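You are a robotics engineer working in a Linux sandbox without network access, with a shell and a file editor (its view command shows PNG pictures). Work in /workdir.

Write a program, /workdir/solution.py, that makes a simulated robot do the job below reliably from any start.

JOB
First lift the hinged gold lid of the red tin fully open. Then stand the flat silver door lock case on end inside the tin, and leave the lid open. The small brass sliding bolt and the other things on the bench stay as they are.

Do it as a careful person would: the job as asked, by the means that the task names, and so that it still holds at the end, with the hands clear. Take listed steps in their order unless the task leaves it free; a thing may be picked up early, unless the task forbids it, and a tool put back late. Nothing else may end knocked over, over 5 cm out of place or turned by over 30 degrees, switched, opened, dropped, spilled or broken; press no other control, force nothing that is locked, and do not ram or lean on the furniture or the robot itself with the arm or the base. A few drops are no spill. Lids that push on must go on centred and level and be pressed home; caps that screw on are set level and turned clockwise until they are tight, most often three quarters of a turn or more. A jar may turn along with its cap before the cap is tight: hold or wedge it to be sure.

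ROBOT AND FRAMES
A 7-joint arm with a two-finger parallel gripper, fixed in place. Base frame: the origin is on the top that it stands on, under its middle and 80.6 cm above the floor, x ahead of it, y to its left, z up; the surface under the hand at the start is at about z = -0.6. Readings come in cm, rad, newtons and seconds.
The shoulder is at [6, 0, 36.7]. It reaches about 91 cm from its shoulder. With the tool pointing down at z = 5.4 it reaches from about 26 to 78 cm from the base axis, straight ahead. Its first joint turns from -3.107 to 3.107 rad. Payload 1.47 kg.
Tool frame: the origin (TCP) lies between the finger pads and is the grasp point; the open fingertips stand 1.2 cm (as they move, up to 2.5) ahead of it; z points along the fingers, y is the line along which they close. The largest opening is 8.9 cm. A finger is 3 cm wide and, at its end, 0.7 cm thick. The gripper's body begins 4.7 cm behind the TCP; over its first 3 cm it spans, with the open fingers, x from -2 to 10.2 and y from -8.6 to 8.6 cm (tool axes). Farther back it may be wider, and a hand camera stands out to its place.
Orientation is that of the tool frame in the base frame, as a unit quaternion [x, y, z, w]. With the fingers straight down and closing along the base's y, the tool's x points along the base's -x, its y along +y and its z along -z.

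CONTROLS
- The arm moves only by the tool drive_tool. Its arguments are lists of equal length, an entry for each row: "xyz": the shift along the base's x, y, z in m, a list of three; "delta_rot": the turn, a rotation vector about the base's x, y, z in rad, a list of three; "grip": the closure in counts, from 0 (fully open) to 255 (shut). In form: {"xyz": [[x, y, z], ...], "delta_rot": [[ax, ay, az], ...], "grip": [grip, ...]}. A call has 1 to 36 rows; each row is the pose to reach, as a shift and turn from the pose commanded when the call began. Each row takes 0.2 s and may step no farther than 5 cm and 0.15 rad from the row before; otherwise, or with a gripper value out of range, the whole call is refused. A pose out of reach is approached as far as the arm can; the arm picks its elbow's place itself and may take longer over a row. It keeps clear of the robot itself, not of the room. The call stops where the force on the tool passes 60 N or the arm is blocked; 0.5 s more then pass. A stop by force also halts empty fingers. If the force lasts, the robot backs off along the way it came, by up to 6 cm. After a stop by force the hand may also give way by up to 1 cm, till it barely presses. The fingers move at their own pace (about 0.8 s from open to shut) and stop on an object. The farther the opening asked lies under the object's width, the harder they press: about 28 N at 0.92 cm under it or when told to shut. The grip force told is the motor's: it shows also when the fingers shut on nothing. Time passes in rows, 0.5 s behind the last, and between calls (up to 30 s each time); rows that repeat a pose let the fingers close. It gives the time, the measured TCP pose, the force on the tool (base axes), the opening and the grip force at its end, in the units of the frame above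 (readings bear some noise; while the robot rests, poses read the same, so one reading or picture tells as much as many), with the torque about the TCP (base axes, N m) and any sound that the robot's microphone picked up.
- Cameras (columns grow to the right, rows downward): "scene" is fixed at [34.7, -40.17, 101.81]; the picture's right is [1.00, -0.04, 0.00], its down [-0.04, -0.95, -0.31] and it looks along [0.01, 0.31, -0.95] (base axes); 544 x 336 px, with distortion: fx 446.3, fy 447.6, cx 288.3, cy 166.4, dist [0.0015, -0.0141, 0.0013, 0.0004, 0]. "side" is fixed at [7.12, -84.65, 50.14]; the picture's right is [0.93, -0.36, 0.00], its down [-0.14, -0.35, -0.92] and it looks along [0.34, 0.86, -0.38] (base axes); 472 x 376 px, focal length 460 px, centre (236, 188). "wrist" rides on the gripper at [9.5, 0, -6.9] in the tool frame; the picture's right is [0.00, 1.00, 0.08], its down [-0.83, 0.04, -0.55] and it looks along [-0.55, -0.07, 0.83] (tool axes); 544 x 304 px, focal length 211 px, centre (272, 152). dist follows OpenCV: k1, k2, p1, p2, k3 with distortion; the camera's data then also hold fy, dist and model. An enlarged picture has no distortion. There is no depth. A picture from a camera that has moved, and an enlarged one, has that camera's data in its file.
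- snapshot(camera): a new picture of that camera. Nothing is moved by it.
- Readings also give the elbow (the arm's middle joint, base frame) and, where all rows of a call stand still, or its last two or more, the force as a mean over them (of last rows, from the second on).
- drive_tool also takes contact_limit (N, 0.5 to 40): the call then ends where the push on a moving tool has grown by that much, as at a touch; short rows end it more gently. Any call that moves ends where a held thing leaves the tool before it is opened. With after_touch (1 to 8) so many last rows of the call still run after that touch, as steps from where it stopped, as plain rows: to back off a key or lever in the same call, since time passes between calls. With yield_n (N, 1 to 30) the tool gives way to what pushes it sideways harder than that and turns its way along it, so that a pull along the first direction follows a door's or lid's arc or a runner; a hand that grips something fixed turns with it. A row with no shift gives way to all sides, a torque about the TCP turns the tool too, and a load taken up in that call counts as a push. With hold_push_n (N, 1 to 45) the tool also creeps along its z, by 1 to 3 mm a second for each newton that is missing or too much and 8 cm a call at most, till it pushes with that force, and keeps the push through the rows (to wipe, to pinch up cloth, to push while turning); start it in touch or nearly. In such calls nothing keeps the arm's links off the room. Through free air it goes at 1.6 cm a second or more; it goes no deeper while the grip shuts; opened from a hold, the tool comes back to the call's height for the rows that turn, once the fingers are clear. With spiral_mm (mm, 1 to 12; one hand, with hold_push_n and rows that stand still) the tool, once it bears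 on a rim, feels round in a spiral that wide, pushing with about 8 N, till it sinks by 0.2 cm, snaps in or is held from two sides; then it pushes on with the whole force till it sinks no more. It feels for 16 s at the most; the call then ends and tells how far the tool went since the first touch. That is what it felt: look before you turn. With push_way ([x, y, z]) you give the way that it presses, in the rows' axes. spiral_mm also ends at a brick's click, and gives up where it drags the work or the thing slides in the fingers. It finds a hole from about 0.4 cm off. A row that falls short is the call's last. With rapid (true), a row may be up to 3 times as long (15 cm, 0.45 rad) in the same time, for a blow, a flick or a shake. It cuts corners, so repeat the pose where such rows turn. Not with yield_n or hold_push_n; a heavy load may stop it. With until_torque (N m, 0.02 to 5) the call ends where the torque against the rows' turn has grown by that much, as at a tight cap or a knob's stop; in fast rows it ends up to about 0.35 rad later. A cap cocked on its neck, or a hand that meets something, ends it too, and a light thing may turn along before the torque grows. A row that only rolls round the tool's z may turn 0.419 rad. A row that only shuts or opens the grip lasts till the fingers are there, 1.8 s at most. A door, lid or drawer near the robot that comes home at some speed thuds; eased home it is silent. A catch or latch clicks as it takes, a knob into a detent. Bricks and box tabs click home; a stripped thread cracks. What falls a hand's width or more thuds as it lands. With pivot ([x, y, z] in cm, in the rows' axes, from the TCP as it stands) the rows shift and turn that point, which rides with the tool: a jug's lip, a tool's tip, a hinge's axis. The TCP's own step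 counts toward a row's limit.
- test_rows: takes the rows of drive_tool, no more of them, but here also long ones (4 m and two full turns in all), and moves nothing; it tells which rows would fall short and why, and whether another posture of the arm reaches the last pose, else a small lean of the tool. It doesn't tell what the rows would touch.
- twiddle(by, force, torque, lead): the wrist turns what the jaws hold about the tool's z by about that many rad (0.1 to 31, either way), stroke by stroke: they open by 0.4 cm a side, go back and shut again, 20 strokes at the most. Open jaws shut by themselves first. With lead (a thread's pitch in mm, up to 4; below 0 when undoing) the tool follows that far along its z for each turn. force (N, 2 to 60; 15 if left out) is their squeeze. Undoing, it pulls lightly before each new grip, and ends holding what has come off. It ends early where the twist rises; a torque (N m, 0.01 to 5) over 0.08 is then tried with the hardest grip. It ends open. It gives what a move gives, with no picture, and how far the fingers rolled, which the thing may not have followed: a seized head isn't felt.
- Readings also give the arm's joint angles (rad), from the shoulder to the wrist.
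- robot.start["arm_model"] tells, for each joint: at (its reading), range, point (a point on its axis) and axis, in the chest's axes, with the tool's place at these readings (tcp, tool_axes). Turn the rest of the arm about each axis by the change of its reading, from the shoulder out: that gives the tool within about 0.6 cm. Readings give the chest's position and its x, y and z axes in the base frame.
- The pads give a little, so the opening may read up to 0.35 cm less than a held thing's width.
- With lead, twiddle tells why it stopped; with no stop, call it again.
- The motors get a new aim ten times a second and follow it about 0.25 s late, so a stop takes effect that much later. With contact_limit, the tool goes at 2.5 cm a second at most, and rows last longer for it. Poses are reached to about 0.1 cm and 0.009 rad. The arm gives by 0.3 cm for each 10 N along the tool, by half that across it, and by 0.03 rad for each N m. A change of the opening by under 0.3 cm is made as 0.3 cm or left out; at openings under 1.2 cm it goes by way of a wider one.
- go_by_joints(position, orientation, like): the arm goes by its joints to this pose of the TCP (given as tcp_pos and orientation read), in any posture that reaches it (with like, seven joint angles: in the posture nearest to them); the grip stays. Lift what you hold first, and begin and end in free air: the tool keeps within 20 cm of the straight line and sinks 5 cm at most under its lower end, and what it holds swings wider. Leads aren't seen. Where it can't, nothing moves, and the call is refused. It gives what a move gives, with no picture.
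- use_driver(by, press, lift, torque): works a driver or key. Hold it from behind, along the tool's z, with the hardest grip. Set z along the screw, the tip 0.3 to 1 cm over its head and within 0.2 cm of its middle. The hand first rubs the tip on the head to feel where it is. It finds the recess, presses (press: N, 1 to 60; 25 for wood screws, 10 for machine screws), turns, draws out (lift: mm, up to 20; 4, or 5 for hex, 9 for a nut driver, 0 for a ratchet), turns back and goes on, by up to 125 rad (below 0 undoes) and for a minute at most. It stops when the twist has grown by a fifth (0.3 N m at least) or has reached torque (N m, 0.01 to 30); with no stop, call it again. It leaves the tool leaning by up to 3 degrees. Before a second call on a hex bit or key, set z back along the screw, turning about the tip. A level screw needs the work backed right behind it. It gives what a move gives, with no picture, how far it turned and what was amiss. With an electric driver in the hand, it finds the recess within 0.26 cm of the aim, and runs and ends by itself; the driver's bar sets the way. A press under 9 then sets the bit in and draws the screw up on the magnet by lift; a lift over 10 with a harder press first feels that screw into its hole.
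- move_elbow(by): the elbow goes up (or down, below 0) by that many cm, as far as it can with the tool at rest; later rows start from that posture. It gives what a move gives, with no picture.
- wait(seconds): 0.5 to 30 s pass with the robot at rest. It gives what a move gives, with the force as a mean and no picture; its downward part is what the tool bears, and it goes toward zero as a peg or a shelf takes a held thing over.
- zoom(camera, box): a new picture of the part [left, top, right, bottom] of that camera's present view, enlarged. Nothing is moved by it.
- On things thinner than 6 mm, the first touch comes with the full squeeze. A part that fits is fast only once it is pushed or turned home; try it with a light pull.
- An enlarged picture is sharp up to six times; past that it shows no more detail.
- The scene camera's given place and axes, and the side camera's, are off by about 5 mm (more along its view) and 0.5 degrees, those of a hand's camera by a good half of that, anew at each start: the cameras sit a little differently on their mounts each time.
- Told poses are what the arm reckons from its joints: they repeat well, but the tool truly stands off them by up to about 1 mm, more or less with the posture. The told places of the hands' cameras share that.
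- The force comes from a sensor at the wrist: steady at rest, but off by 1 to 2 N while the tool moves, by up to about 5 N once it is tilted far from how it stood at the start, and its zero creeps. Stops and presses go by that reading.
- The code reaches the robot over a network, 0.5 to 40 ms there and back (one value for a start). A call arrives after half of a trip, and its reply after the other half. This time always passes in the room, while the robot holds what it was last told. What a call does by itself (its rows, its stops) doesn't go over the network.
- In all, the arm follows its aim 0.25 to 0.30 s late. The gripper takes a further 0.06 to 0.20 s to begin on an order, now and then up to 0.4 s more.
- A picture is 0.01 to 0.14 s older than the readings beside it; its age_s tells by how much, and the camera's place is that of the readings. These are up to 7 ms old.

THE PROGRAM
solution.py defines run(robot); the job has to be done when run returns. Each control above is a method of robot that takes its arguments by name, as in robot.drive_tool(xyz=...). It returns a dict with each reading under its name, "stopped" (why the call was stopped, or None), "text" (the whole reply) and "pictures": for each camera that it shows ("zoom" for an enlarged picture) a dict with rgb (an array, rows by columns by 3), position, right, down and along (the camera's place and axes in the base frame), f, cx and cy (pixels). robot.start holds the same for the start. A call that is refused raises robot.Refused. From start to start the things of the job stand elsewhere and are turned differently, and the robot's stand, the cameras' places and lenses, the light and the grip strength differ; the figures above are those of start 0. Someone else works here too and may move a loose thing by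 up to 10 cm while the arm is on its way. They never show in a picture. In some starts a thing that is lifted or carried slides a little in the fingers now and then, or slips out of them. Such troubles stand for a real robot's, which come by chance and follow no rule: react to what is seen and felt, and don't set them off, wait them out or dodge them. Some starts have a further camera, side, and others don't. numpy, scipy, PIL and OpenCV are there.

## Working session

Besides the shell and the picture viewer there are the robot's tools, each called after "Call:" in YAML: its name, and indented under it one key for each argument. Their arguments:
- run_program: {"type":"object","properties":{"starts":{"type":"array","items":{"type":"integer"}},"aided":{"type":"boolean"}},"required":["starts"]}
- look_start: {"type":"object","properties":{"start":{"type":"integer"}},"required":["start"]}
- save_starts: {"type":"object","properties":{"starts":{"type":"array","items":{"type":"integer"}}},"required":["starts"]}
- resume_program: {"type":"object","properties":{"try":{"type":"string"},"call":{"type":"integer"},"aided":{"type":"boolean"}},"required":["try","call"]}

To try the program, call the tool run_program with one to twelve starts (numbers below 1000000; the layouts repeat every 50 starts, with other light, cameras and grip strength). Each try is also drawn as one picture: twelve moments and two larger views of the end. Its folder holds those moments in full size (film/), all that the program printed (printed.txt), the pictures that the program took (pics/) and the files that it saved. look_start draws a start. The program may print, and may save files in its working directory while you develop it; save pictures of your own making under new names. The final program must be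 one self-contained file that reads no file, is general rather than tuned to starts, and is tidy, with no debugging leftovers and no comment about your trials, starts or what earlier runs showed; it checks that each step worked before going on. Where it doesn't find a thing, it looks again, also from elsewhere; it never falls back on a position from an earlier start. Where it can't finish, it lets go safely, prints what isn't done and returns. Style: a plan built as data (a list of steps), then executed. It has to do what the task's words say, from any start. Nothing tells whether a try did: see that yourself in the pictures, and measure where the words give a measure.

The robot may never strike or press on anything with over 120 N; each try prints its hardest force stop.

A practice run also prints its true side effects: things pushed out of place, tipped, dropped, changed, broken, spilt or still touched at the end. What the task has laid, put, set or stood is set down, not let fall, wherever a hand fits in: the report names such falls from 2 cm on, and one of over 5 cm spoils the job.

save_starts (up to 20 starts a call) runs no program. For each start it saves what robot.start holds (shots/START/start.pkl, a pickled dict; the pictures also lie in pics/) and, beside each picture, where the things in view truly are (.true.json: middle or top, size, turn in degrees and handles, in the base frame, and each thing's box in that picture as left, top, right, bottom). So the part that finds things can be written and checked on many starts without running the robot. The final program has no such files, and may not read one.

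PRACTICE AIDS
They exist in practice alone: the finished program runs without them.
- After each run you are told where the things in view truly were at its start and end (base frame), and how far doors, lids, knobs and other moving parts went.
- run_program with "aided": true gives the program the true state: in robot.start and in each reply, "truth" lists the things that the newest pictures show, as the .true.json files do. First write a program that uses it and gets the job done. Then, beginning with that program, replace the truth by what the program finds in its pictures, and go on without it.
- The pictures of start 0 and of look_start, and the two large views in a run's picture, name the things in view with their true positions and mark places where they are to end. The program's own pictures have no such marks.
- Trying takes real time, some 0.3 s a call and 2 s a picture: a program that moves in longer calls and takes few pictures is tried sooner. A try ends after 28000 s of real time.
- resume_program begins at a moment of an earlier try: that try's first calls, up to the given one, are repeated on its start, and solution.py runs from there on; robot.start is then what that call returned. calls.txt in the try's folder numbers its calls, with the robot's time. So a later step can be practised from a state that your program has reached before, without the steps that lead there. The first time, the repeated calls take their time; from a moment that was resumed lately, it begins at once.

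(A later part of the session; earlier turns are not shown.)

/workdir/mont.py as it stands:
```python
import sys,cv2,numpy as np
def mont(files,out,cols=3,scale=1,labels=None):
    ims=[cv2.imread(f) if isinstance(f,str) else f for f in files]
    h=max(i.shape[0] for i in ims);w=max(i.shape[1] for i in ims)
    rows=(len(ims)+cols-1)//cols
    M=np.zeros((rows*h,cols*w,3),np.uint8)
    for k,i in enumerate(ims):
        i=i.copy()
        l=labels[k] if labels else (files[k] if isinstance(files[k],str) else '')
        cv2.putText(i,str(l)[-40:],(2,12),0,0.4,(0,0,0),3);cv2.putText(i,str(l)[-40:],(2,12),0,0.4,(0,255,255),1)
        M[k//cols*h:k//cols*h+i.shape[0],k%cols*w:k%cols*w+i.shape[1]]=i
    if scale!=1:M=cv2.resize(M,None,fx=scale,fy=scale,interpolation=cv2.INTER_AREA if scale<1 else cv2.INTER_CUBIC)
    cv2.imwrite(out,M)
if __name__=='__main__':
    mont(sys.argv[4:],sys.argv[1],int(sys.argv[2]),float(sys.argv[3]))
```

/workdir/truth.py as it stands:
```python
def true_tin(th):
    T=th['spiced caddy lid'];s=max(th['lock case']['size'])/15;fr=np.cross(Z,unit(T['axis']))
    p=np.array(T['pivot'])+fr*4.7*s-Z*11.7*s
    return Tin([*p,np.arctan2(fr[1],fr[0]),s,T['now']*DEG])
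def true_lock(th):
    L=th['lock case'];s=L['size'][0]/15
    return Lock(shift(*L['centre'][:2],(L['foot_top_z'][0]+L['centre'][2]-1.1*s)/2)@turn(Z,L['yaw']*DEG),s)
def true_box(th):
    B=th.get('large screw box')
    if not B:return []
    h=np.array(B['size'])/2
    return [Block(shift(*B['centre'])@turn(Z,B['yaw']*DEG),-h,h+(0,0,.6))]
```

```bash
cd /workdir && ls && cat mk.sh dev_log.py data.py && wc -l src/*.py
```

```text
base.py
cams.py
data.py
dev_aided.py
dev_collect.py
dev_log.py
last.sh
mk.sh
mont.py
off1.py
pics
runs
shots
solution.py
src
src_v1
start0
summ.py
truth.py
util.py
#!/bin/sh
# mk.sh [final]
if [ "$1" = final ]; then cat src/[a-g]_*.py > solution.py; else cat src/[a-g]_*.py truth.py dev_log.py > solution.py; fi
python -c "import solution"

# ===== development wrapper: logs pictures, fits and (if aided) the truth; the job itself uses none of it
import pickle,traceback,sys,time
np.set_printoptions(precision=2,suppress=True,linewidth=200)
_run=run
def run(robot):
    log=[];th={};out=[];J=[];tag=['start'];T0=time.time();last={}
    def P(*a):out.append(' '.join(str(x) for x in a))
    def note(r,name):
        for t in r.get('truth') or []:th[t['name']]=t
        A=J[0].arm if J else Arm(robot)
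        f=sys._getframe();names=[]
        while f:names.append(f.f_code.co_name);f=f.f_back
        tg=next((n for n in names if hasattr(Job,n) and n!='__init__'),'start')
        for k,p in r['pictures'].items():log.append(dict(tag=tg,step=tag[0],cam=k,src=name,pic=p,tool=A.pose.copy(),gap=A.gap,truth=r.get('truth') or [],th=dict(th),load=A.load and (A.load.pose,A.load.scale),offset=J and J[0].eyes.offset,tin=J and J[0].tin and J[0].tin.state,lock=J and J[0].lock and (J[0].lock.pose,J[0].lock.scale)))
    class R:
        start=robot.start;Refused=robot.Refused;n=0
        def __getattr__(s,name):
            def call(**k):
                R.n+=1
                try:r=getattr(robot,name)(**k)
                except robot.Refused as e:P('  refused',name,str(e)[:90]);raise
                if name=='test_rows' and 'row' in str(r.get('would fall short')):P('  short',str(r.get('would fall short'))[:150])
                if r.get('stopped'):P('  stop#%d'%R.n,name,r['stopped'][:70],r['tcp_pos'],r['contact_force'],r['ft_torque'])
                if r.get('sound'):P('  sound',r['sound'])
                if name in('zoom','snapshot'):note(r,k['camera'])
                return r
            return call
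    def wrap_(cls,name,after):
        f=getattr(cls,name) if cls else globals()[name]
        def g(*a,**k):
            r=f(*a,**k)
            try:after(r,*a)
            except Exception as e:P('  (%s)'%name,repr(e))
            return r
        setattr(cls,name,g) if cls else globals().__setitem__(name,g)
    def share(r,f):
        t=f.thing;o=''
        if isinstance(t,Tin) and 'spiced caddy lid' in th and 'lock case' in th:d=t.state-true_tin(th).state;d[3]=wrap(d[3]);o='err %s'%(d*[1,1,1,57,10,57])
        if isinstance(t,Lock) and 'lock case' in th:o='err %s s%.3f'%(apply(t.pose,(0,0,1.1*t.scale))-th['lock case']['centre'],t.scale-max(th['lock case']['size'])/15)
        P('  [%d]'%(len(log)-1),type(t).__name__,'%.2f/%.0f'%(r,sum(v.agreement(t)[1] for v in f.views)),f.state,o)
    wrap_(Job,'__init__',lambda r,j,*a:J.append(j));wrap_(Fit,'share',share)
    def begun(o,j,*a):
        if isinstance(o,Pick):
            g=inverse(j.lock.pose)@o.path[-1];u=inverse(j.lock.pose)@o.lift[0]
            P(f"  end {np.sign(g[0,3]):.0f} dip {np.arcsin(abs(u[2,2]))/DEG:.0f} lean {np.arcsin(g[2,1])/DEG:.0f} swing {np.arcsin(u[0,1])/DEG:.0f} c{o.cost:.1f}")
        elif isinstance(o,Stroke):P('  width %.1f to %.0f c%.1f'%(o.width,o.angle/DEG,o.cost),(inverse(j.tin.lid_pose(j.tin.angle))@o.path[2])[:3,2])
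        else:P('  c%.1f'%o.cost,(inverse(j.tin.pose)@o.path[-1])[:3,2])
    wrap_(Job,'begin',begun);wrap_(Arm,'jaws',lambda r,a,g:g==0 and P('  gap',a.gap));wrap_(Arm,'feel',lambda r,a,*x:r>.2 and P('  left %.2f'%r,a.force))
    def stepper(s):
        def act(j):tag[0]=s.act.__name__;P(tag[0],'#%d'%R.n,'%.0fs'%(time.time()-T0));s.act(j)
        return s._replace(act=act)
    PLAN[:]=[stepper(s) for s in PLAN]
    import builtins
    globals()['print']=lambda *a:(P('>>',*a),builtins.print(*a))
    note(robot.start,'start')
    try:_run(R())
    except Exception:P(traceback.format_exc());builtins.print('CRASH',traceback.format_exc()[-300:])
    finally:
        P('end #%d %.0fs'%(R.n,time.time()-T0));pickle.dump((log,th),open('log.pkl','wb'));open('dev.txt','w').write('\n'.join(out)+'\n')
import glob,json,pickle,time,sys,os
for f in sorted(glob.glob('src/[a-f]_*.py'))+['truth.py']:exec(open(f).read())
from mont import mont
from util import proj,rect
np.set_printoptions(precision=2,suppress=True,linewidth=200)
def shots():
    for d in sorted(glob.glob('shots/*'),key=lambda d:int(d.split('/')[1])):
        s=int(d.split('/')[1]);st=pickle.load(open(d+'/start.pkl','rb'));th={}
        for f in glob.glob(d+'/pics/*.true.json'):
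            for t in json.load(open(f))['things']: th[t['name']]=t
        yield s,st,th
def logs(pat='runs/00[789]*'):
    for f in sorted(glob.glob(pat+'/log.pkl')):
        yield f.split('/')[1],pickle.load(open(f,'rb'))[0]
def arr(p): return {k:(np.array(v,float) if k in('position','right','down','along') else v) for k,v in p.items()}
def mkview(pic,tool=None,gap=None,fix=np.eye(4),screens=()):
    P=camera_pose(pic)
    if tool is not None:P=tool@fix@inverse(tool)@P
    return View(pic['rgb'],P,pic['f'],(pic['cx'],pic['cy']),(Fingers(tool,gap).blocks() if gap is not None else [])+list(screens))
def draw(v,things,k=2,edges=False):
    im=v.rgb[:,:,::-1].copy()
    if edges:
        m=v.maps[:12].min(0);im//=3;im[m<.7]=(0,140,255);im[m==0]=255;im[(v.maps[RED]==0)&(m>.7),2]=120;im[(v.maps[BLUE]==0)&(m>.7),0]=200
    im=cv2.resize(im,None,fx=k,fy=k,interpolation=cv2.INTER_CUBIC)
    for t in things:
        _,px,la,w=v.marks(t);m=v.match(px,la,1.5)
        for p,l,g in zip(px,la,m):
            if l<12:cv2.circle(im,tuple((p*k).astype(int)),1,(0,255,0) if g>.5 else (255,0,255),-1)
    return im
def calib(l):
    es=[e for e in l if e['cam']=='wrist' and e['gap']>8.7][:3]
    vs=[View(e['pic']['rgb'],inverse(e['tool'])@camera_pose(e['pic']),e['pic']['f'],(e['pic']['cx'],e['pic']['cy'])) for e in es]
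    f=best_fit(Fit(lambda x:Fingers(shift(*x),8.875),x0,[.15]*3,vs,(0,.5)) for x0 in [np.zeros(3),*np.eye(3)*.25,*-np.eye(3)*.25])
    return shift(*-f.state)
  109 src/a_geometry.py
  280 src/b_arm.py
  160 src/c_view.py
  144 src/d_things.py
  103 src/e_find.py
  197 src/f_plans.py
  342 src/g_job.py
 1335 total
```

```bash
cd /workdir && cat src/a_geometry.py src/b_arm.py
```

```text
"""Open the hinged lid of the red tin, then stand the lock case on end inside it.

Lengths are in cm and angles in rad. A pose is a 4 x 4 matrix in the base frame.
The things are found by fitting edge models to pictures of the wrist camera, and
every grasp is chosen among many by reach and by clearance.
"""
from collections import Counter, deque, namedtuple
from contextlib import suppress
from functools import partial
from itertools import islice, product

import cv2
import numpy as np
from scipy import ndimage
from scipy.spatial.transform import Rotation

X, Y, Z = np.eye(3)
DEG = np.pi / 180


class Trouble(Exception):
    """A step did not have the result that it should have."""


# ---------------------------------------------------------------- geometry

def unit(v):
    v = np.asarray(v, float)
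    return v / np.maximum(np.linalg.norm(v, axis=-1, keepdims=True), 1e-9)


def wrap(angle):
    return (angle + np.pi) % (2 * np.pi) - np.pi


def shift(*xyz):
    pose = np.eye(4)
    pose[:3, 3] = xyz
    return pose


def turn(axis, angle=1.0):
    pose = np.eye(4)
    pose[:3, :3] = cv2.Rodrigues(np.asarray(axis, float) * angle)[0]
    return pose


def inverse(pose):
    return np.linalg.inv(pose)


def apply(pose, points):
    """Points of a pose's own frame, in the outer frame. Several poses may be stacked."""
    points = np.asarray(points, float)
    origin = pose[..., :3, 3]
    return points @ np.swapaxes(pose[..., :3, :3], -1, -2) + (origin if points.ndim == 1 else origin[..., None, :])


def difference(a, b):
    """The shift and the rotation vector that lead from pose a to pose b."""
    rotation = b[..., :3, :3] @ np.swapaxes(a[..., :3, :3], -1, -2)
    return b[..., :3, 3] - a[..., :3, 3], Rotation.from_matrix(rotation).as_rotvec()


def between(poses, step, swing):
    """Poses along straight lines through the given ones, without the first."""
    path = []
    for a, b in zip(poses, poses[1:]):
        way, rotation = difference(a, b)
        count = int(max(np.linalg.norm(way) / step, np.linalg.norm(rotation) / swing)) + 1
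        for part in np.arange(1, count + 1) / count:
            pose = turn(rotation, part) @ a
            pose[:3, 3] = a[:3, 3] + part * way
            path.append(pose)
    return path


class Block:
    """A box between two corners, which are given in the frame of a pose."""

    def __init__(self, pose, low, high):
        low, high = np.asarray(low, float), np.asarray(high, float)
        self.pose = pose @ shift(*(low + high) / 2)
        self.half = np.abs(high - low) / 2

    def local(self, points):
        return (points - self.pose[:3, 3]) @ self.pose[:3, :3]

    def corners(self):
        return apply(self.pose, np.array(list(product((-1, 1), repeat=3))) * self.half)

    def distance(self, points):
        over = np.abs(self.local(points)) - self.half
        return np.linalg.norm(np.maximum(over, 0), axis=-1) + np.minimum(over.max(-1), 0)

    def hides(self, points, eye, grow=-0.04):
        """Which of the points this block hides from the eye."""
        start = self.local(points)
        way = self.local(eye) - start
        way[np.abs(way) < 1e-9] = 1e-9
        a, b = (-self.half - grow - start) / way, (self.half + grow - start) / way
        return np.maximum(np.minimum(a, b).max(-1), 0) < np.minimum(np.maximum(a, b).min(-1), 1)


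def level(height):
    """Everything below a height."""
    return Block(np.eye(4), (-200, -200, -100), (200, 200, height))


# ---------------------------------------------------------------- the arm

OPEN_GAP = 8.87
STAND = [Block(np.eye(4), (-13, -13.5, 0), (15, 22, 10)), Block(np.eye(4), (-14, 12, 0), (-5, 22, 150))]
COLUMN = Block(np.eye(4), (-1, -7, 0), (13, 7, 43))


def jaw_counts(gap):
    return int(round(255 * np.clip(1 - gap / OPEN_GAP, 0, 1)))


def jaw_link_angle(gap):
    return np.arccos((gap / 2 - 0.9) / 5.5)


def fingertip(gap):
    """How far the fingertips stand ahead of the TCP at this opening."""
    return 5.5 * np.sin(jaw_link_angle(gap)) - 3.0


def hand_balls(gap, camera):
    """The hand as balls (x, y, z, radius) in the tool frame."""
    tip, pad = fingertip(gap), gap / 2
    swing = jaw_link_angle(gap) - 0.43
    joint = np.array([pad + 1.1, tip - 4.6])
    knuckle = np.array([3.5 + 4.85 * np.cos(swing), -9.1 + 4.85 * np.sin(swing)])
    side = [(x, pad + 0.38, z, 0.4) for x in (-1.17, 1.17) for z in tip - np.linspace(0.33, 3.4, 7)]
    side += [(x, pad + 0.38, tip - 0.36, 0.4) for x in (-0.6, 0, 0.6)]
    side += [(x, pad + 0.9, z, 0.5) for x in (-0.4, 0.4) for z in tip - np.linspace(1.25, 3.7, 4)]
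    side += [(x, *joint, 0.75) for x in (-0.75, 0, 0.75)]
    side += [(0, *point, 0.8) for point in np.linspace(joint, knuckle, 5)[1:]]
    side += [(0, *(knuckle + part * ((3.5, -9.1) - knuckle)), 0.8) for part in (0.2, 0.4)]
    side += [(0, 3.0, -6.6, 2.5), (0, 1.0, -6.6, 2.5), (0, 2.3, -9.5, 3.0), (0, 1.5, -12.5, 3.5),
             (0, 0.6, -15, 4.0), (0, 3.8, -17.5, 1.4), (-4.6, 0.6, -8.8, 1.5), (-4.6, 0.6, -10.9, 1.5)]
    side = np.array(side)
    housing = apply(camera, (0, 0, -1.2))
    middle = [(0, 0, z, 4.3) for z in (-18, -21, -24)]
    middle += [(*housing, 2.1), (6.3, 0, -9.7, 1.2), (4.3, 0, -11, 1.2)]
    return np.vstack([side, side * (1, -1, 1, 1), middle])


def clearance(centres, radii, blocks):
    """The least distance between balls and blocks, for each set of balls."""
    return np.min([(block.distance(centres) - radii).min(-1) for block in blocks], axis=0)


def hand_clearance(poses, balls, blocks):
    return clearance(apply(np.asarray(poses), balls[:, :3]), balls[:, 3], blocks)


class Chain:
    """The arm's kinematics. Every method takes many postures at once."""

    def __init__(self, start):
        model = start["arm_model"]
        chest, axes = np.array(start["chest position"]), np.array(start["chest axes"])
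        self.zero = np.array(model["at"])
        self.low, self.high = np.array(model["range"]).T
        self.high[5] = min(self.high[5], 2.4)  # beyond this the hand folds onto the forearm
        self.points = chest + np.array(model["point"]) @ axes
        self.axes = unit(np.array(model["axis"]) @ axes)
        self.tool = shift(*(chest + np.array(model["tcp"]) @ axes))
        self.tool[:3, :3] = Rotation.from_matrix((np.array(model["tool_axes"]) @ axes).T).as_matrix()

    def bearing(self, point):
        way = np.asarray(point)[..., :2] - self.points[0, :2]
        return np.arctan2(way[..., 1], way[..., 0])

    def forward(self, joints):
        """The tool's pose, and a point and the axis of each joint."""
        rotation, origin = np.tile(np.eye(3), (len(joints), 1, 1)), np.zeros((len(joints), 3))
        points, axes = [], []
        for point, axis, angle in zip(self.points, self.axes, (joints - self.zero).T[..., None, None]):
            points.append(rotation @ point + origin)
            axes.append(rotation @ axis)
            skew = np.cross(np.eye(3), axis)
            rotation = rotation @ (np.eye(3) + np.sin(angle) * skew + (1 - np.cos(angle)) * skew @ skew)
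            origin = points[-1] - rotation @ point
        motion = np.tile(np.eye(4), (len(joints), 1, 1))
        motion[:, :3, :3], motion[:, :3, 3] = rotation, origin
        return motion @ self.tool, np.stack(points, 1), np.stack(axes, 1)

    def linearised(self, joints):
        """The tool's pose and its Jacobian, in which 30 cm count like one rad."""
        pose, points, axes = self.forward(joints)
        moves = np.cross(axes, pose[:, None, :3, 3] - points) / 30
        return pose, np.concatenate([moves, axes], -1).transpose(0, 2, 1)

    def solve(self, goals, joints, rounds, stiff_elbow=False):
        """Postures near the given ones for the goals, and which of them are usable."""
        freedom = np.array([1, 1, 0.15 if stiff_elbow else 1, 1, 1, 1, 1])
        for _ in range(rounds):
            pose, jacobian = self.linearised(joints)
            way, rotation = difference(pose, goals)
            error = np.hstack([way / 30, rotation])
            back = (jacobian * freedom ** 2).transpose(0, 2, 1)
            step = (back @ np.linalg.solve(jacobian @ back + 0.002 * np.eye(6), error[..., None]))[..., 0]
            joints = joints + step / np.maximum(np.abs(step).max(1, keepdims=True) / 0.4, 1)
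        return joints, np.linalg.norm(error, axis=1) < 0.004

    def slack(self, joints):
        return np.minimum(joints - self.low, self.high - joints).min(-1)

    def strain(self, joints):
        """A cost that grows near the joints' ends and near singular postures."""
        agility = np.linalg.svd(self.linearised(joints)[1], compute_uv=False)[:, -1]
        return (0.15 / np.maximum(self.slack(joints), 0.01)) ** 2 + (0.15 / np.maximum(agility, 0.01)) ** 2

    def postures(self, goals):
        """All kinds of posture with the elbow up that reach the goals: (goal's index, joints)."""
        goals = np.asarray(goals)
        kinds = np.array([(0, 0.3, swivel, 1.4, twist, bend, 0) for swivel in (0, -0.7, 0.7)
                          for twist, bend in ((0, 1.2), (1.6, 1.2), (-1.6, 1.2), (3.1, 1.0), (0, -0.8))])
        index = np.repeat(np.arange(len(goals)), len(kinds))
        seeds = np.tile(kinds, (len(goals), 1))
        seeds[:, 0] = self.bearing(apply(goals, (0, 0, -20)))[index]
        reached = self.forward(seeds)[0]
        across = np.einsum("nij,ni->nj", reached[:, :3, :3], goals[index, :3, 0])
        seeds[:, 6] = np.arctan2(across[:, 1], across[:, 0])
        joints, good = self.solve(goals[index], seeds, 25, stiff_elbow=True)
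        joints = wrap(joints)
        good &= (self.slack(joints) > 0.1) & (np.abs(joints[:, 2]) < 1.2) & (joints[:, 3] < 2.7)
        keys = np.column_stack([index, np.round(joints / 0.3)])[good]
        first = np.unique(keys, axis=0, return_index=True)[1]
        return index[good][first], joints[good][first]

    def follow(self, joints, paths):
        """Follow one path of poses from each posture: the postures, and the worst strain so far."""
        postures, strains = [], []
        for goals in np.swapaxes(paths, 0, 1):
            joints, good = self.solve(goals, joints, 5)
            postures.append(joints)
            strains.append(np.where(good & (self.slack(joints) > 0.05), self.strain(joints), np.inf))
        return np.stack(postures, 1), np.maximum.accumulate(np.stack(strains, 1), 1)

    def link_balls(self, joints):
        """The elbow, forearm and wrist as balls: their centres and radii."""
        _, points, axes = self.forward(joints)
        wrist, forearm, hinge = points[:, 5], axes[:, 4], axes[:, 5]
        centres = [points[:, 3], wrist + 4.5 * hinge, wrist - 4.5 * hinge]
        centres += [wrist - back * forearm for back in (7, 14, 21, 28)]
        return np.stack(centres, 1), np.array([7.5, 5.2, 5.2, 7, 5.5, 5.5, 6])


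class Arm:
    """Moves the robot and keeps its latest readings. Its load is the held lock, posed in the tool frame."""

    def __init__(self, robot):
        self.robot = robot
        self.chain = Chain(robot.start)
        self.asked_gap = OPEN_GAP
        self.load, self.load_swings = None, False
        self.read(robot.start)
        self.camera = inverse(self.pose) @ camera_pose(robot.start["pictures"]["wrist"])

    def read(self, reply):
        self.pose = shift(*reply["tcp_pos"])
        self.pose[:3, :3] = Rotation.from_quat(reply["orientation"]).as_matrix()
        self.joints = np.array(reply["joint angles"])
        self.gap = reply["finger_gap"]
        self.force = np.array(reply.get("mean force", reply["contact_force"]))
        self.torque = np.array(reply["ft_torque"])
        return reply["stopped"]

    def wait(self, seconds=0.5):
        self.read(self.robot.wait(seconds=seconds))

    def rows(self, poses):
        ways, rotations = difference(self.pose, np.array(poses))
        return dict(xyz=(ways / 100).tolist(), delta_rot=rotations.tolist(),
                    grip=[jaw_counts(self.asked_gap)] * len(poses))

    def glide(self, poses, step=2.0, swing=0.08, **options):
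        """Move along straight lines through the poses. Tells why it stopped early, if it did."""
        path = between([self.pose, *poses], step, swing)
        for first in range(0, len(path), 36):
            stopped = self.read(self.robot.drive_tool(**self.rows(path[first:first + 36]), **options))
            if stopped:
                return stopped
        return None

    def feel(self, goal, step=0.3, limit=4):
        """Creep towards the goal till a touch stops the hand twice at one place. Gives the distance left."""
        left = np.inf
        for _ in range(5):
            stopped = self.glide([goal], step, 0.03, contact_limit=limit)
            before, left = left, np.linalg.norm(difference(self.pose, goal)[0])
            if not stopped or before - left < 0.2:
                break
        return left

    def can_glide(self, poses):
        return "row" not in str(self.robot.test_rows(**self.rows(poses)).get("would fall short"))

    def jaws(self, gap):
        self.asked_gap = gap
        self.read(self.robot.drive_tool(**self.rows([self.pose] * 2)))

    def balls(self, gap=None, load=None):
        """The hand as balls in the tool frame, with its load. A loose load counts in every attitude."""
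        balls, load = hand_balls(self.gap if gap is None else gap, self.camera), load or self.load
        if load is None:
            return balls
        droops = np.arange(-75, 76, 25) * DEG if self.load_swings and gap is None else [0]
        points = np.vstack([apply(turn(Y, droop) @ load.pose, load.outline()) for droop in droops])
        return np.vstack([balls, np.column_stack([points, np.zeros(len(points))])])

    def room(self, joints, blocks, balls):
        """The clearance of the hand's balls and of the links in each posture."""
        postures = joints.reshape(-1, 7)
        hand = apply(self.chain.forward(postures)[0], balls[:, :3])
        centres, radii = self.chain.link_balls(postures)
        rooms = [clearance(hand, balls[:, 3], [*blocks, *STAND, COLUMN]), clearance(centres, radii, blocks + STAND),
                 clearance(centres[:, 1:], radii[1:], [COLUMN])]
        return np.min(rooms, axis=0).reshape(joints.shape[:-1])

    def detours(self, goal):
        """Lists of postures to pass on the way to the goal, the most direct first. A load keeps over the straight line."""
        ends = np.array([self.joints, goal])
        steps = np.linspace(*ends, 5)
        poses = self.chain.forward(steps)[0]
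        line = np.linspace(poses[0, :3, 3], poses[-1, :3, 3], 5)
        for extra in (0, 4, 8, 13) if self.load and np.ptp(ends, axis=0).max() > 0.5 else ():
            poses[:, :3, 3] = line + extra * Z
            joints, good = self.chain.solve(poses[1:-1], steps[1:-1], 12, stiff_elbow=True)
            if good.all() and self.chain.slack(joints).min() > 0.1 and np.abs(joints - steps[1:-1]).max() < 1:
                yield list(joints)
        raised, high = ends.copy(), ends.copy()
        raised[:, 1] = np.maximum(ends[:, 1] - 0.45, -0.5)
        high[:, 1:4] = (-0.2, 0, 1.7)
        yield from ([], [raised.mean(0)], list(raised), [high.mean(0)], list(high), [raised[0], *high, raised[1]])

    def routes(self, goal, blocks):
        """Lists of postures that lead clear of the blocks to the goal posture."""
        balls = self.balls()
        at_ends = [self.room(np.array([self.joints, goal]), [block], balls).min() for block in blocks]
        needed = [min(2.5, room - np.clip(room / 3, 0.15, 0.5)) for room in at_ends]
        for stops in self.detours(goal):
            corners = [self.joints, *stops, goal]
            legs = list(zip(corners, corners[1:]))
            dense = np.vstack([np.linspace(a, b, 20) for a, b in legs])
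            if all(self.room(dense, [block], balls).min() > least for block, least in zip(blocks, needed)):
                yield np.vstack([np.linspace(a, b, int(np.abs(b - a).max() / 1.6) + 2)[1:] for a, b in legs])

    def travel(self, goal, blocks):
        """Go by the joints to the goal posture, if there is a way."""
        for route in self.routes(goal, blocks):
            for joints, pose in zip(route, self.chain.forward(route)[0]):
                try:
                    stopped = self.read(self.robot.go_by_joints(
                        position=pose[:3, 3].tolist(), like=joints.tolist(),
                        orientation=Rotation.from_matrix(pose[:3, :3]).as_quat().tolist()))
                except self.robot.Refused:
                    break
                if stopped:
                    raise Trouble(f"the arm stopped on its way ({stopped})")
            else:
                return True
        return False

    def aim(self, target, sights, blocks, rolls=range(0, 360, 45)):
        """Point the wrist camera at the target, past the load. Sights are (azimuth, dip, distance), the best first."""
        goals, costs = [], []
        for (rank, (azimuth, dip, distance)), roll, aside in product(enumerate(sights), rolls, (-0.6, 0.6) if self.load else (0,)):
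            eye = shift(*target) @ turn(Z, azimuth) @ turn(Y, np.pi / 2 + dip) @ shift(0, 0, -distance)
            goals.append(eye @ turn(Z, (90 + roll) * DEG) @ turn(X, -0.15) @ turn(Y, aside) @ inverse(self.camera))
            costs.append(3.0 * rank)
        index, joints = self.chain.postures(goals)
        if len(index):
            cost = np.array(costs)[index] + self.chain.strain(joints) + np.abs(joints[:, 2])
            cost += 0.6 * np.linalg.norm(joints - self.joints, axis=1)
            cost[self.room(joints, blocks, self.balls(None if self.load else OPEN_GAP)) < 2] = np.inf
            for best in np.argsort(cost)[:6]:
                if np.isfinite(cost[best]) and self.travel(joints[best], blocks):
                    if not self.load and self.asked_gap < OPEN_GAP:
                        self.jaws(OPEN_GAP)
                    return True
        return False
```

```bash
cd /workdir && cat src/c_view.py src/d_things.py
```

```text
# ---------------------------------------------------------------- pictures

DIRECTIONS = 12
RED, NOT_RED, BLUE = range(DIRECTIONS, DIRECTIONS + 3)


def camera_pose(picture):
    pose = shift(*picture["position"])
    axes = np.array([picture["right"], picture["down"], picture["along"]]).T
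    pose[:3, :3] = Rotation.from_matrix(axes).as_matrix()
    return pose


def distance_to(mask):
    return np.minimum(cv2.distanceTransform((~mask).astype(np.uint8), cv2.DIST_L2, 5), 200)


def edge_maps(light):
    """For each direction, how far each pixel lies from an edge that runs that way."""
    shade = light.mean(-1, keepdims=True)
    layers = np.dstack([shade, cv2.GaussianBlur(light - shade, (0, 0), 0.6) * 1.5])
    dx, dy = (cv2.Scharr(layers, cv2.CV_32F, *order, scale=1 / 32) for order in ((1, 0), (0, 1)))
    square = ((dx + 1j * dy) ** 2).sum(-1)
    strength, across = np.sqrt(np.abs(square)) / cv2.GaussianBlur(shade, (0, 0), 4), np.angle(square) / 2
    faint = 1e4 * max(0.02, 3.5 * np.percentile(strength, 25))
    slopes = [(1e4 * strength * part(across)).astype(np.int16) for part in (np.cos, np.sin)]
    edges = cv2.Canny(*slopes, faint, 1.7 * faint, L2gradient=True) > 0
    directions = np.arange(DIRECTIONS, dtype=np.float32) * np.pi / DIRECTIONS
    return [distance_to(edges & (np.abs(np.cos(across - direction)) < 0.26)) for direction in directions]


def shared_lengths(start, end):
    """The lengths of pieces between complex pixels. Pieces that fall on one another share their length."""
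    lengths = np.abs(end - start) + 1e-3
    heading, middle = (end - start) / lengths, (end + start) / 2
    offset = (middle[:, None] - middle) * heading.conj()
    overlap = np.maximum(1 - np.abs(offset.real) / lengths, 0) * np.maximum(1 - np.abs(offset.imag) / 3, 0)
    return lengths / np.maximum((overlap * (np.abs((heading[:, None] * heading.conj()).imag) < 0.3)).sum(1), 1)


class View:
    """A picture with its camera's pose, and the blocks that are known to stand in its way."""

    def __init__(self, rgb, pose, focal, centre, screens=()):
        self.rgb, self.pose, self.focal, self.centre = rgb, pose, focal, np.array(centre)
        self.eye, self.size, self.screens = pose[:3, 3], np.array(rgb.shape[1::-1]), list(screens)
        light = cv2.GaussianBlur(rgb.astype(np.float32), (0, 0), 0.7) + 15
        red, green, blue = np.moveaxis(np.log(cv2.GaussianBlur(light, (0, 0), 1)), -1, 0)
        self.redness = red - green - 0.25 * (green - blue)
        self.redness -= np.clip(np.percentile(self.redness, 75) + 0.06, 0.3, 0.45)
        self.blueness = blue - red - 0.42
        colours = (self.redness > 0, self.redness < 0, self.blueness > 0)
        self.maps = np.array(edge_maps(light) + [distance_to(mask) for mask in colours])

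    def project(self, points):
        local = (points - self.eye) @ self.pose[:3, :3]
        return self.centre + self.focal * local[..., :2] / np.maximum(local[..., 2:], 0.1)

    def density(self, point):
        """Pixels to the cm at a point."""
        return self.focal / max((point - self.eye) @ self.pose[:3, 2], 5)

    def ground(self, pixels, height):
        """Where the rays through the pixels come down to a height."""
        rays = np.column_stack([(pixels - self.centre) / self.focal, np.ones(len(pixels))]) @ self.pose[:3, :3].T
        return self.eye + rays * (height - self.eye[2]) / np.minimum(rays[:, 2:], -1e-3)

    def shows(self, points, blocks=()):
        pixels = self.project(points)
        seen = np.all((pixels > 2) & (pixels < self.size - 2), -1)
        for block in (*self.screens, *blocks):
            seen[seen] = ~block.hides(points[seen], self.eye)
        return seen

    def agreement(self, thing, tolerance=1.5):
        """By how much the picture bears out the thing's marks better than chance would, and the marks' whole weight."""
        marks = Marks(self, thing)
        aside = marks.pixels + np.array(ring(0, 0, 0, 7 * marks.grain, 8))[1:, None, :2]
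        chance = np.where(marks.layers < DIRECTIONS, np.median(marks.match(aside, tolerance), 0), 0.5)
        gain = marks.match(marks.pixels, tolerance) - np.maximum(chance, 0.25)
        return np.array([gain @ marks.weights, marks.weights.sum()])


class Marks:
    """The pieces of edge and the coloured spots of a thing that a view should show. An edge weighs its length."""

    def __init__(self, view, thing):
        edges, spots, colours = thing.marks(view.eye)
        points = np.vstack([edges.mean(1), spots])
        self.view, self.seen = view, view.shows(points, thing.screens())
        self.pixels = view.project(points[self.seen])
        start, end = (view.project(edges[self.seen[:len(edges)]]) @ (1, 1j)).astype(np.complex64).T
        colours = colours[self.seen[len(edges):]]
        density = view.density(np.average(points, 0, self.seen + 1e-6))
        self.layers = np.append(np.round(np.angle(end - start) * DIRECTIONS / np.pi).astype(int) % DIRECTIONS, colours)
        self.weights = np.append(shared_lengths(start, end) / density, np.full(len(colours), 0.3))
        self.grain = max(density / 9, 1)

    def motion(self, thing):
        """How far the pixels move when the thing is this one instead."""
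        edges, spots, _ = thing.marks(self.view.eye)
        return (self.view.project(np.vstack([edges.mean(1), spots])[self.seen]) - self.pixels).ravel()

    def match(self, pixels, tolerance):
        """How well the picture bears out the marks if they lie at these pixels, from 0 to 1."""
        column, row = np.moveaxis(np.clip(pixels.astype(np.int32), 0, self.view.size - 1), -1, 0)
        return 1 / (1 + (self.view.maps[self.layers, row, column] / np.float32(tolerance * self.grain)) ** 2)


class Fit:
    """Seeks the state at which a thing agrees best with some views, by a shrinking cloud of guesses."""

    def __init__(self, build, state, spread, views, prior=None):
        self.build, self.state, self.views = build, np.array(state, float), views
        self.cloud = np.diag(np.square(spread))
        self.prior = prior or (self.state, 2 * np.array(spread))
        self.random = np.random.default_rng(0)
        self.thing = build(self.state)

    def doubt(self, states):
        return np.square((states - self.prior[0]) / self.prior[1]).sum(-1)

    def refine(self, rounds):
        for _ in range(rounds):
            nudged = [self.build(state) for state in self.state + 1e-6 * np.eye(len(self.state))]
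            shown = [Marks(view, self.thing) for view in self.views]
            slopes = [np.array([marks.motion(thing) for thing in nudged]) / 1e-6 for marks in shown]
            middle = np.zeros(len(self.state))
            for _ in range(3):
                steps = self.random.multivariate_normal(middle, self.cloud, 160, method="cholesky")
                scores = -self.doubt(self.state + steps)
                for marks, slope in zip(shown, slopes):
                    blur = np.sqrt(np.sum(slope * (self.cloud @ slope)) / (slope.shape[1] + 1)) / marks.grain
                    pixels = marks.pixels + (steps @ slope).reshape(len(steps), -1, 2)
                    scores += marks.match(pixels, max(1.2, 0.6 * blur)) @ marks.weights
                best = steps[np.argsort(-scores)[:20]] - middle
                self.cloud = 0.2 * self.cloud + 0.8 * best.T @ best / len(best)
                middle = middle + best.mean(0)
            self.state = self.state + middle
            self.thing = self.build(self.state)
        return self

    def score(self, tolerance=1.5):
        return sum(view.agreement(self.thing, tolerance)[0] for view in self.views) - self.doubt(self.state)

    def share(self):
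        """The agreement for each cm of edge. It is about a half for the right thing and under a quarter by chance."""
        gain, weight = np.sum([view.agreement(self.thing) for view in self.views], 0)
        return gain / max(weight, 20)


def best_fit(fits):
    """Refines the fits side by side, drops the worse ones on the way, and gives the best."""
    fits = list(fits)
    for tolerance in (3, 2, 1.5):
        fits.sort(key=lambda fit: -fit.refine(2).score(tolerance))
        fits = fits[:max(len(fits) // 3, 3)]
    return max(fits, key=lambda fit: fit.refine(3).score())


# ---------------------------------------------------------------- the things

NO_SPOTS = np.zeros((0, 3)), np.zeros(0, int)


def pieces(*lines, length=0.6):
    """Lines through corners, cut into short pieces: an array of (start, end)."""
    cuts = [np.linspace(a, b, int(np.linalg.norm(np.subtract(b, a)) / length) + 2)
            for line in lines for a, b in zip(line, line[1:])]
    return np.concatenate([np.stack([cut[:-1], cut[1:]], 1) for cut in cuts])


def box_lines(low, high):
    corners = list(product(*zip(low, high)))
    return [(corners[a], corners[a | bit]) for a in range(8) for bit in (1, 2, 4) if not a & bit]


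def ring(x, y, z, radius, sides, start=0.0):
    angles = start + np.linspace(0, 2 * np.pi, sides + 1)
    return [(x + radius * np.cos(angle), y + radius * np.sin(angle), z) for angle in angles]


def all_round(points):
    return np.vstack([apply(turn(Z, side * np.pi / 2), points) for side in range(4)])


class Fingers:
    """The fingers, by whose edges the wrist camera's true place is found."""
    EDGES = pieces([(1.3, 0, -0.14), (-1.47, 0, -0.14), (-1.47, 0, -3.5)],
                   [(1.53, 0.2, -0.23), (1.53, 0.65, -0.23), (1.53, 0.7, -1.3)], length=0.2)

    def __init__(self, pose, gap):
        self.pose, self.gap = pose, gap

    def marks(self, eye):
        edges = self.EDGES + (0, self.gap / 2, fingertip(self.gap))
        return apply(self.pose, np.vstack([edges, edges * (1, -1, 1)])), *NO_SPOTS

    def screens(self):
        return []

    def blocks(self):
        tip, pad = fingertip(self.gap), self.gap / 2
        parts = [[(-1.7, pad - 0.1, tip - 4), (1.7, pad + 1.1, tip + 0.15)], [(-1.6, pad, -12), (1.8, pad + 5, tip - 3.5)]]
        return [Block(self.pose, *np.multiply(part, (1, side, 1))) for part in parts for side in (1, -1)]


class Tin:
    """State: x, y, bench height, the yaw of the front, scale, the lid's angle."""
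    HALF, HEIGHT, WALL = 4.5, 11.5, 0.3
    HINGE = np.array([-4.7, 0, 11.7])
    LID = np.array([(0.2, -4.5, 0), (9.2, 4.5, 0.6)])
    TAB = np.array([(9.2, -1.5, 0.15), (10.4, 1.5, 0.5)])
    FULLY_OPEN = 105 * DEG

    CORNERS = all_round([(4.45, -3.95, 0), (4.45, 3.95, 0), (4.3, 4.3, 0)])
    UPRIGHT = pieces([(0, 0, 0.3), (0, 0, HEIGHT - 0.3)])
    FOOT_AND_RIM = all_round(pieces(*[[(4.35, -3.8, z), (4.35, 3.8, z)] for z in (0, HEIGHT)]))
    LABEL = pieces([(4.45, -3.5, 5.7), (4.45, 3.5, 5.7), (4.45, 3.5, 8.05), (4.45, -3.5, 8.05), (4.45, -3.5, 5.7)])
    LID_EDGES = pieces(*box_lines(*LID), *box_lines(*TAB))
    BODY_SPOTS = all_round(list(product([HALF], (-3.3, -1.1, 1.1, 3.3), (0.8, 2.8, 5, 8.8, 10.6))))
    LID_SPOTS = np.array(list(product((1, 3.5, 6, 8.4), (-3.7, -1.2, 1.2, 3.7), (0, 0.6))))

    def __init__(self, state):
        self.state = np.array(state, float)
        self.scale, self.angle = self.state[4:6]
        self.pose = shift(*self.state[:3]) @ turn(Z, self.state[3])

    def lid_pose(self, angle):
        return self.pose @ shift(*self.HINGE * self.scale) @ turn(Y, -angle)

    def body(self):
        return Block(self.pose, *np.array([(-self.HALF, -self.HALF, 0), (self.HALF, self.HALF, self.HEIGHT)]) * self.scale)

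    def walls(self):
        wall = np.array([(self.HALF - self.WALL, -self.HALF, 0), (self.HALF, self.HALF, self.HEIGHT)]) * self.scale
        return [Block(self.pose @ turn(Z, side * np.pi / 2), *wall) for side in range(4)]

    def lid(self):
        return [Block(self.lid_pose(self.angle), *part * self.scale) for part in (self.LID, self.TAB)]

    def blocks(self):
        return [self.body(), *self.lid()]

    def screens(self):
        cross = np.array([(-4.3, -3.85, -0.5), (4.3, 3.85, self.HEIGHT)]) * self.scale
        return [Block(self.pose @ turn(Z, yaw), *cross) for yaw in (0, np.pi / 2)] + self.lid()

    def marks(self, eye):
        eye = apply(inverse(self.pose), eye) / self.scale
        sideways = unit((self.CORNERS - eye)[:, :2]) @ (-eye[1], eye[0])
        outline = [self.UPRIGHT + self.CORNERS[pick(sideways)] for pick in (np.argmin, np.argmax)]
        lid_pose = self.lid_pose(self.angle)
        edges = apply(self.pose, np.vstack([self.FOOT_AND_RIM, self.LABEL, *outline]) * self.scale), apply(lid_pose, self.LID_EDGES * self.scale)
        spots = apply(self.pose, self.BODY_SPOTS * self.scale), apply(lid_pose, self.LID_SPOTS * self.scale)
        return np.vstack(edges), np.vstack(spots), np.repeat([RED, NOT_RED], [len(part) for part in spots])


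class Lock:
    """Its x runs along it to the latch's end, its y to the faceplate, its z out of the keyhole."""
    BODY = np.array([(-5.45, -2.6, 0), (5.45, 2.37, 1.45)])
    PLATE = np.array([(-7.5, 2.37, 0), (7.5, 2.62, 2.2)])
    LATCH = np.array([(1.55, 2.62, 0.5), (3.65, 3.84, 1.3)])

    KEYHOLE = pieces(ring(-1.72, -0.7, 0, 0.5, 6), [(-2.1, -0.55, 0), (-3.3, -0.55, 0), (-3.3, -0.85, 0), (-2.1, -0.85, 0)])
    HUB = pieces(ring(2.5, -0.7, 0, 0.56, 4, np.pi / 4), ring(2.5, -0.7, 0, 1.06, 16))
    CASE = pieces(*[(a, b) for a, b in box_lines(*BODY) if a[1] < 0], *box_lines(*PLATE), *box_lines(*LATCH), length=0.8)
    EDGES = np.vstack([CASE, KEYHOLE, HUB, KEYHOLE + BODY[1] * Z, HUB + BODY[1] * Z])

    def __init__(self, pose, scale):
        self.pose, self.scale = pose, scale
        self.width = (self.PLATE[1, 1] - self.BODY[0, 1]) * scale

    def outline(self):
        """Points along its edges, in its own frame."""
        lines = [np.linspace((low[0], y, z), (high[0], y, z), int(high[0] - low[0]) + 1)
                 for low, high in (self.BODY, self.PLATE, self.LATCH)
                 for y in (low[1], high[1]) for z in (low[2], high[2])]
        return np.vstack(lines) * self.scale

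    def screens(self):
        return [Block(self.pose, *part * self.scale) for part in (self.BODY, self.PLATE, self.LATCH)]

    def marks(self, eye):
        return apply(self.pose, self.EDGES * self.scale), *NO_SPOTS


class Carton:
    """The blue box, which may stand in the hand's way. State: x, y, bench height, yaw, length, width, height."""
    EDGES = pieces(*box_lines((-0.5, -0.5, 0), (0.5, 0.5, 1)), length=0.07)
    SPOTS = all_round([*product([0.5], (-0.45, -0.15, 0.15, 0.45), (0.1, 0.9)),
                       (0.45, 0.45, 1), (0.45, 0.35, 1), (0.35, 0.45, 1)])

    def __init__(self, state):
        self.pose, self.size = shift(*state[:3]) @ turn(Z, state[3]), np.array(state[4:])

    def screens(self):
        return [Block(self.pose, self.size * (-0.5, -0.5, 0), self.size * (0.5, 0.5, 1))]

    def marks(self, eye):
        return (apply(self.pose, self.EDGES * self.size), apply(self.pose, self.SPOTS * self.size),
                np.full(len(self.SPOTS), BLUE))
```

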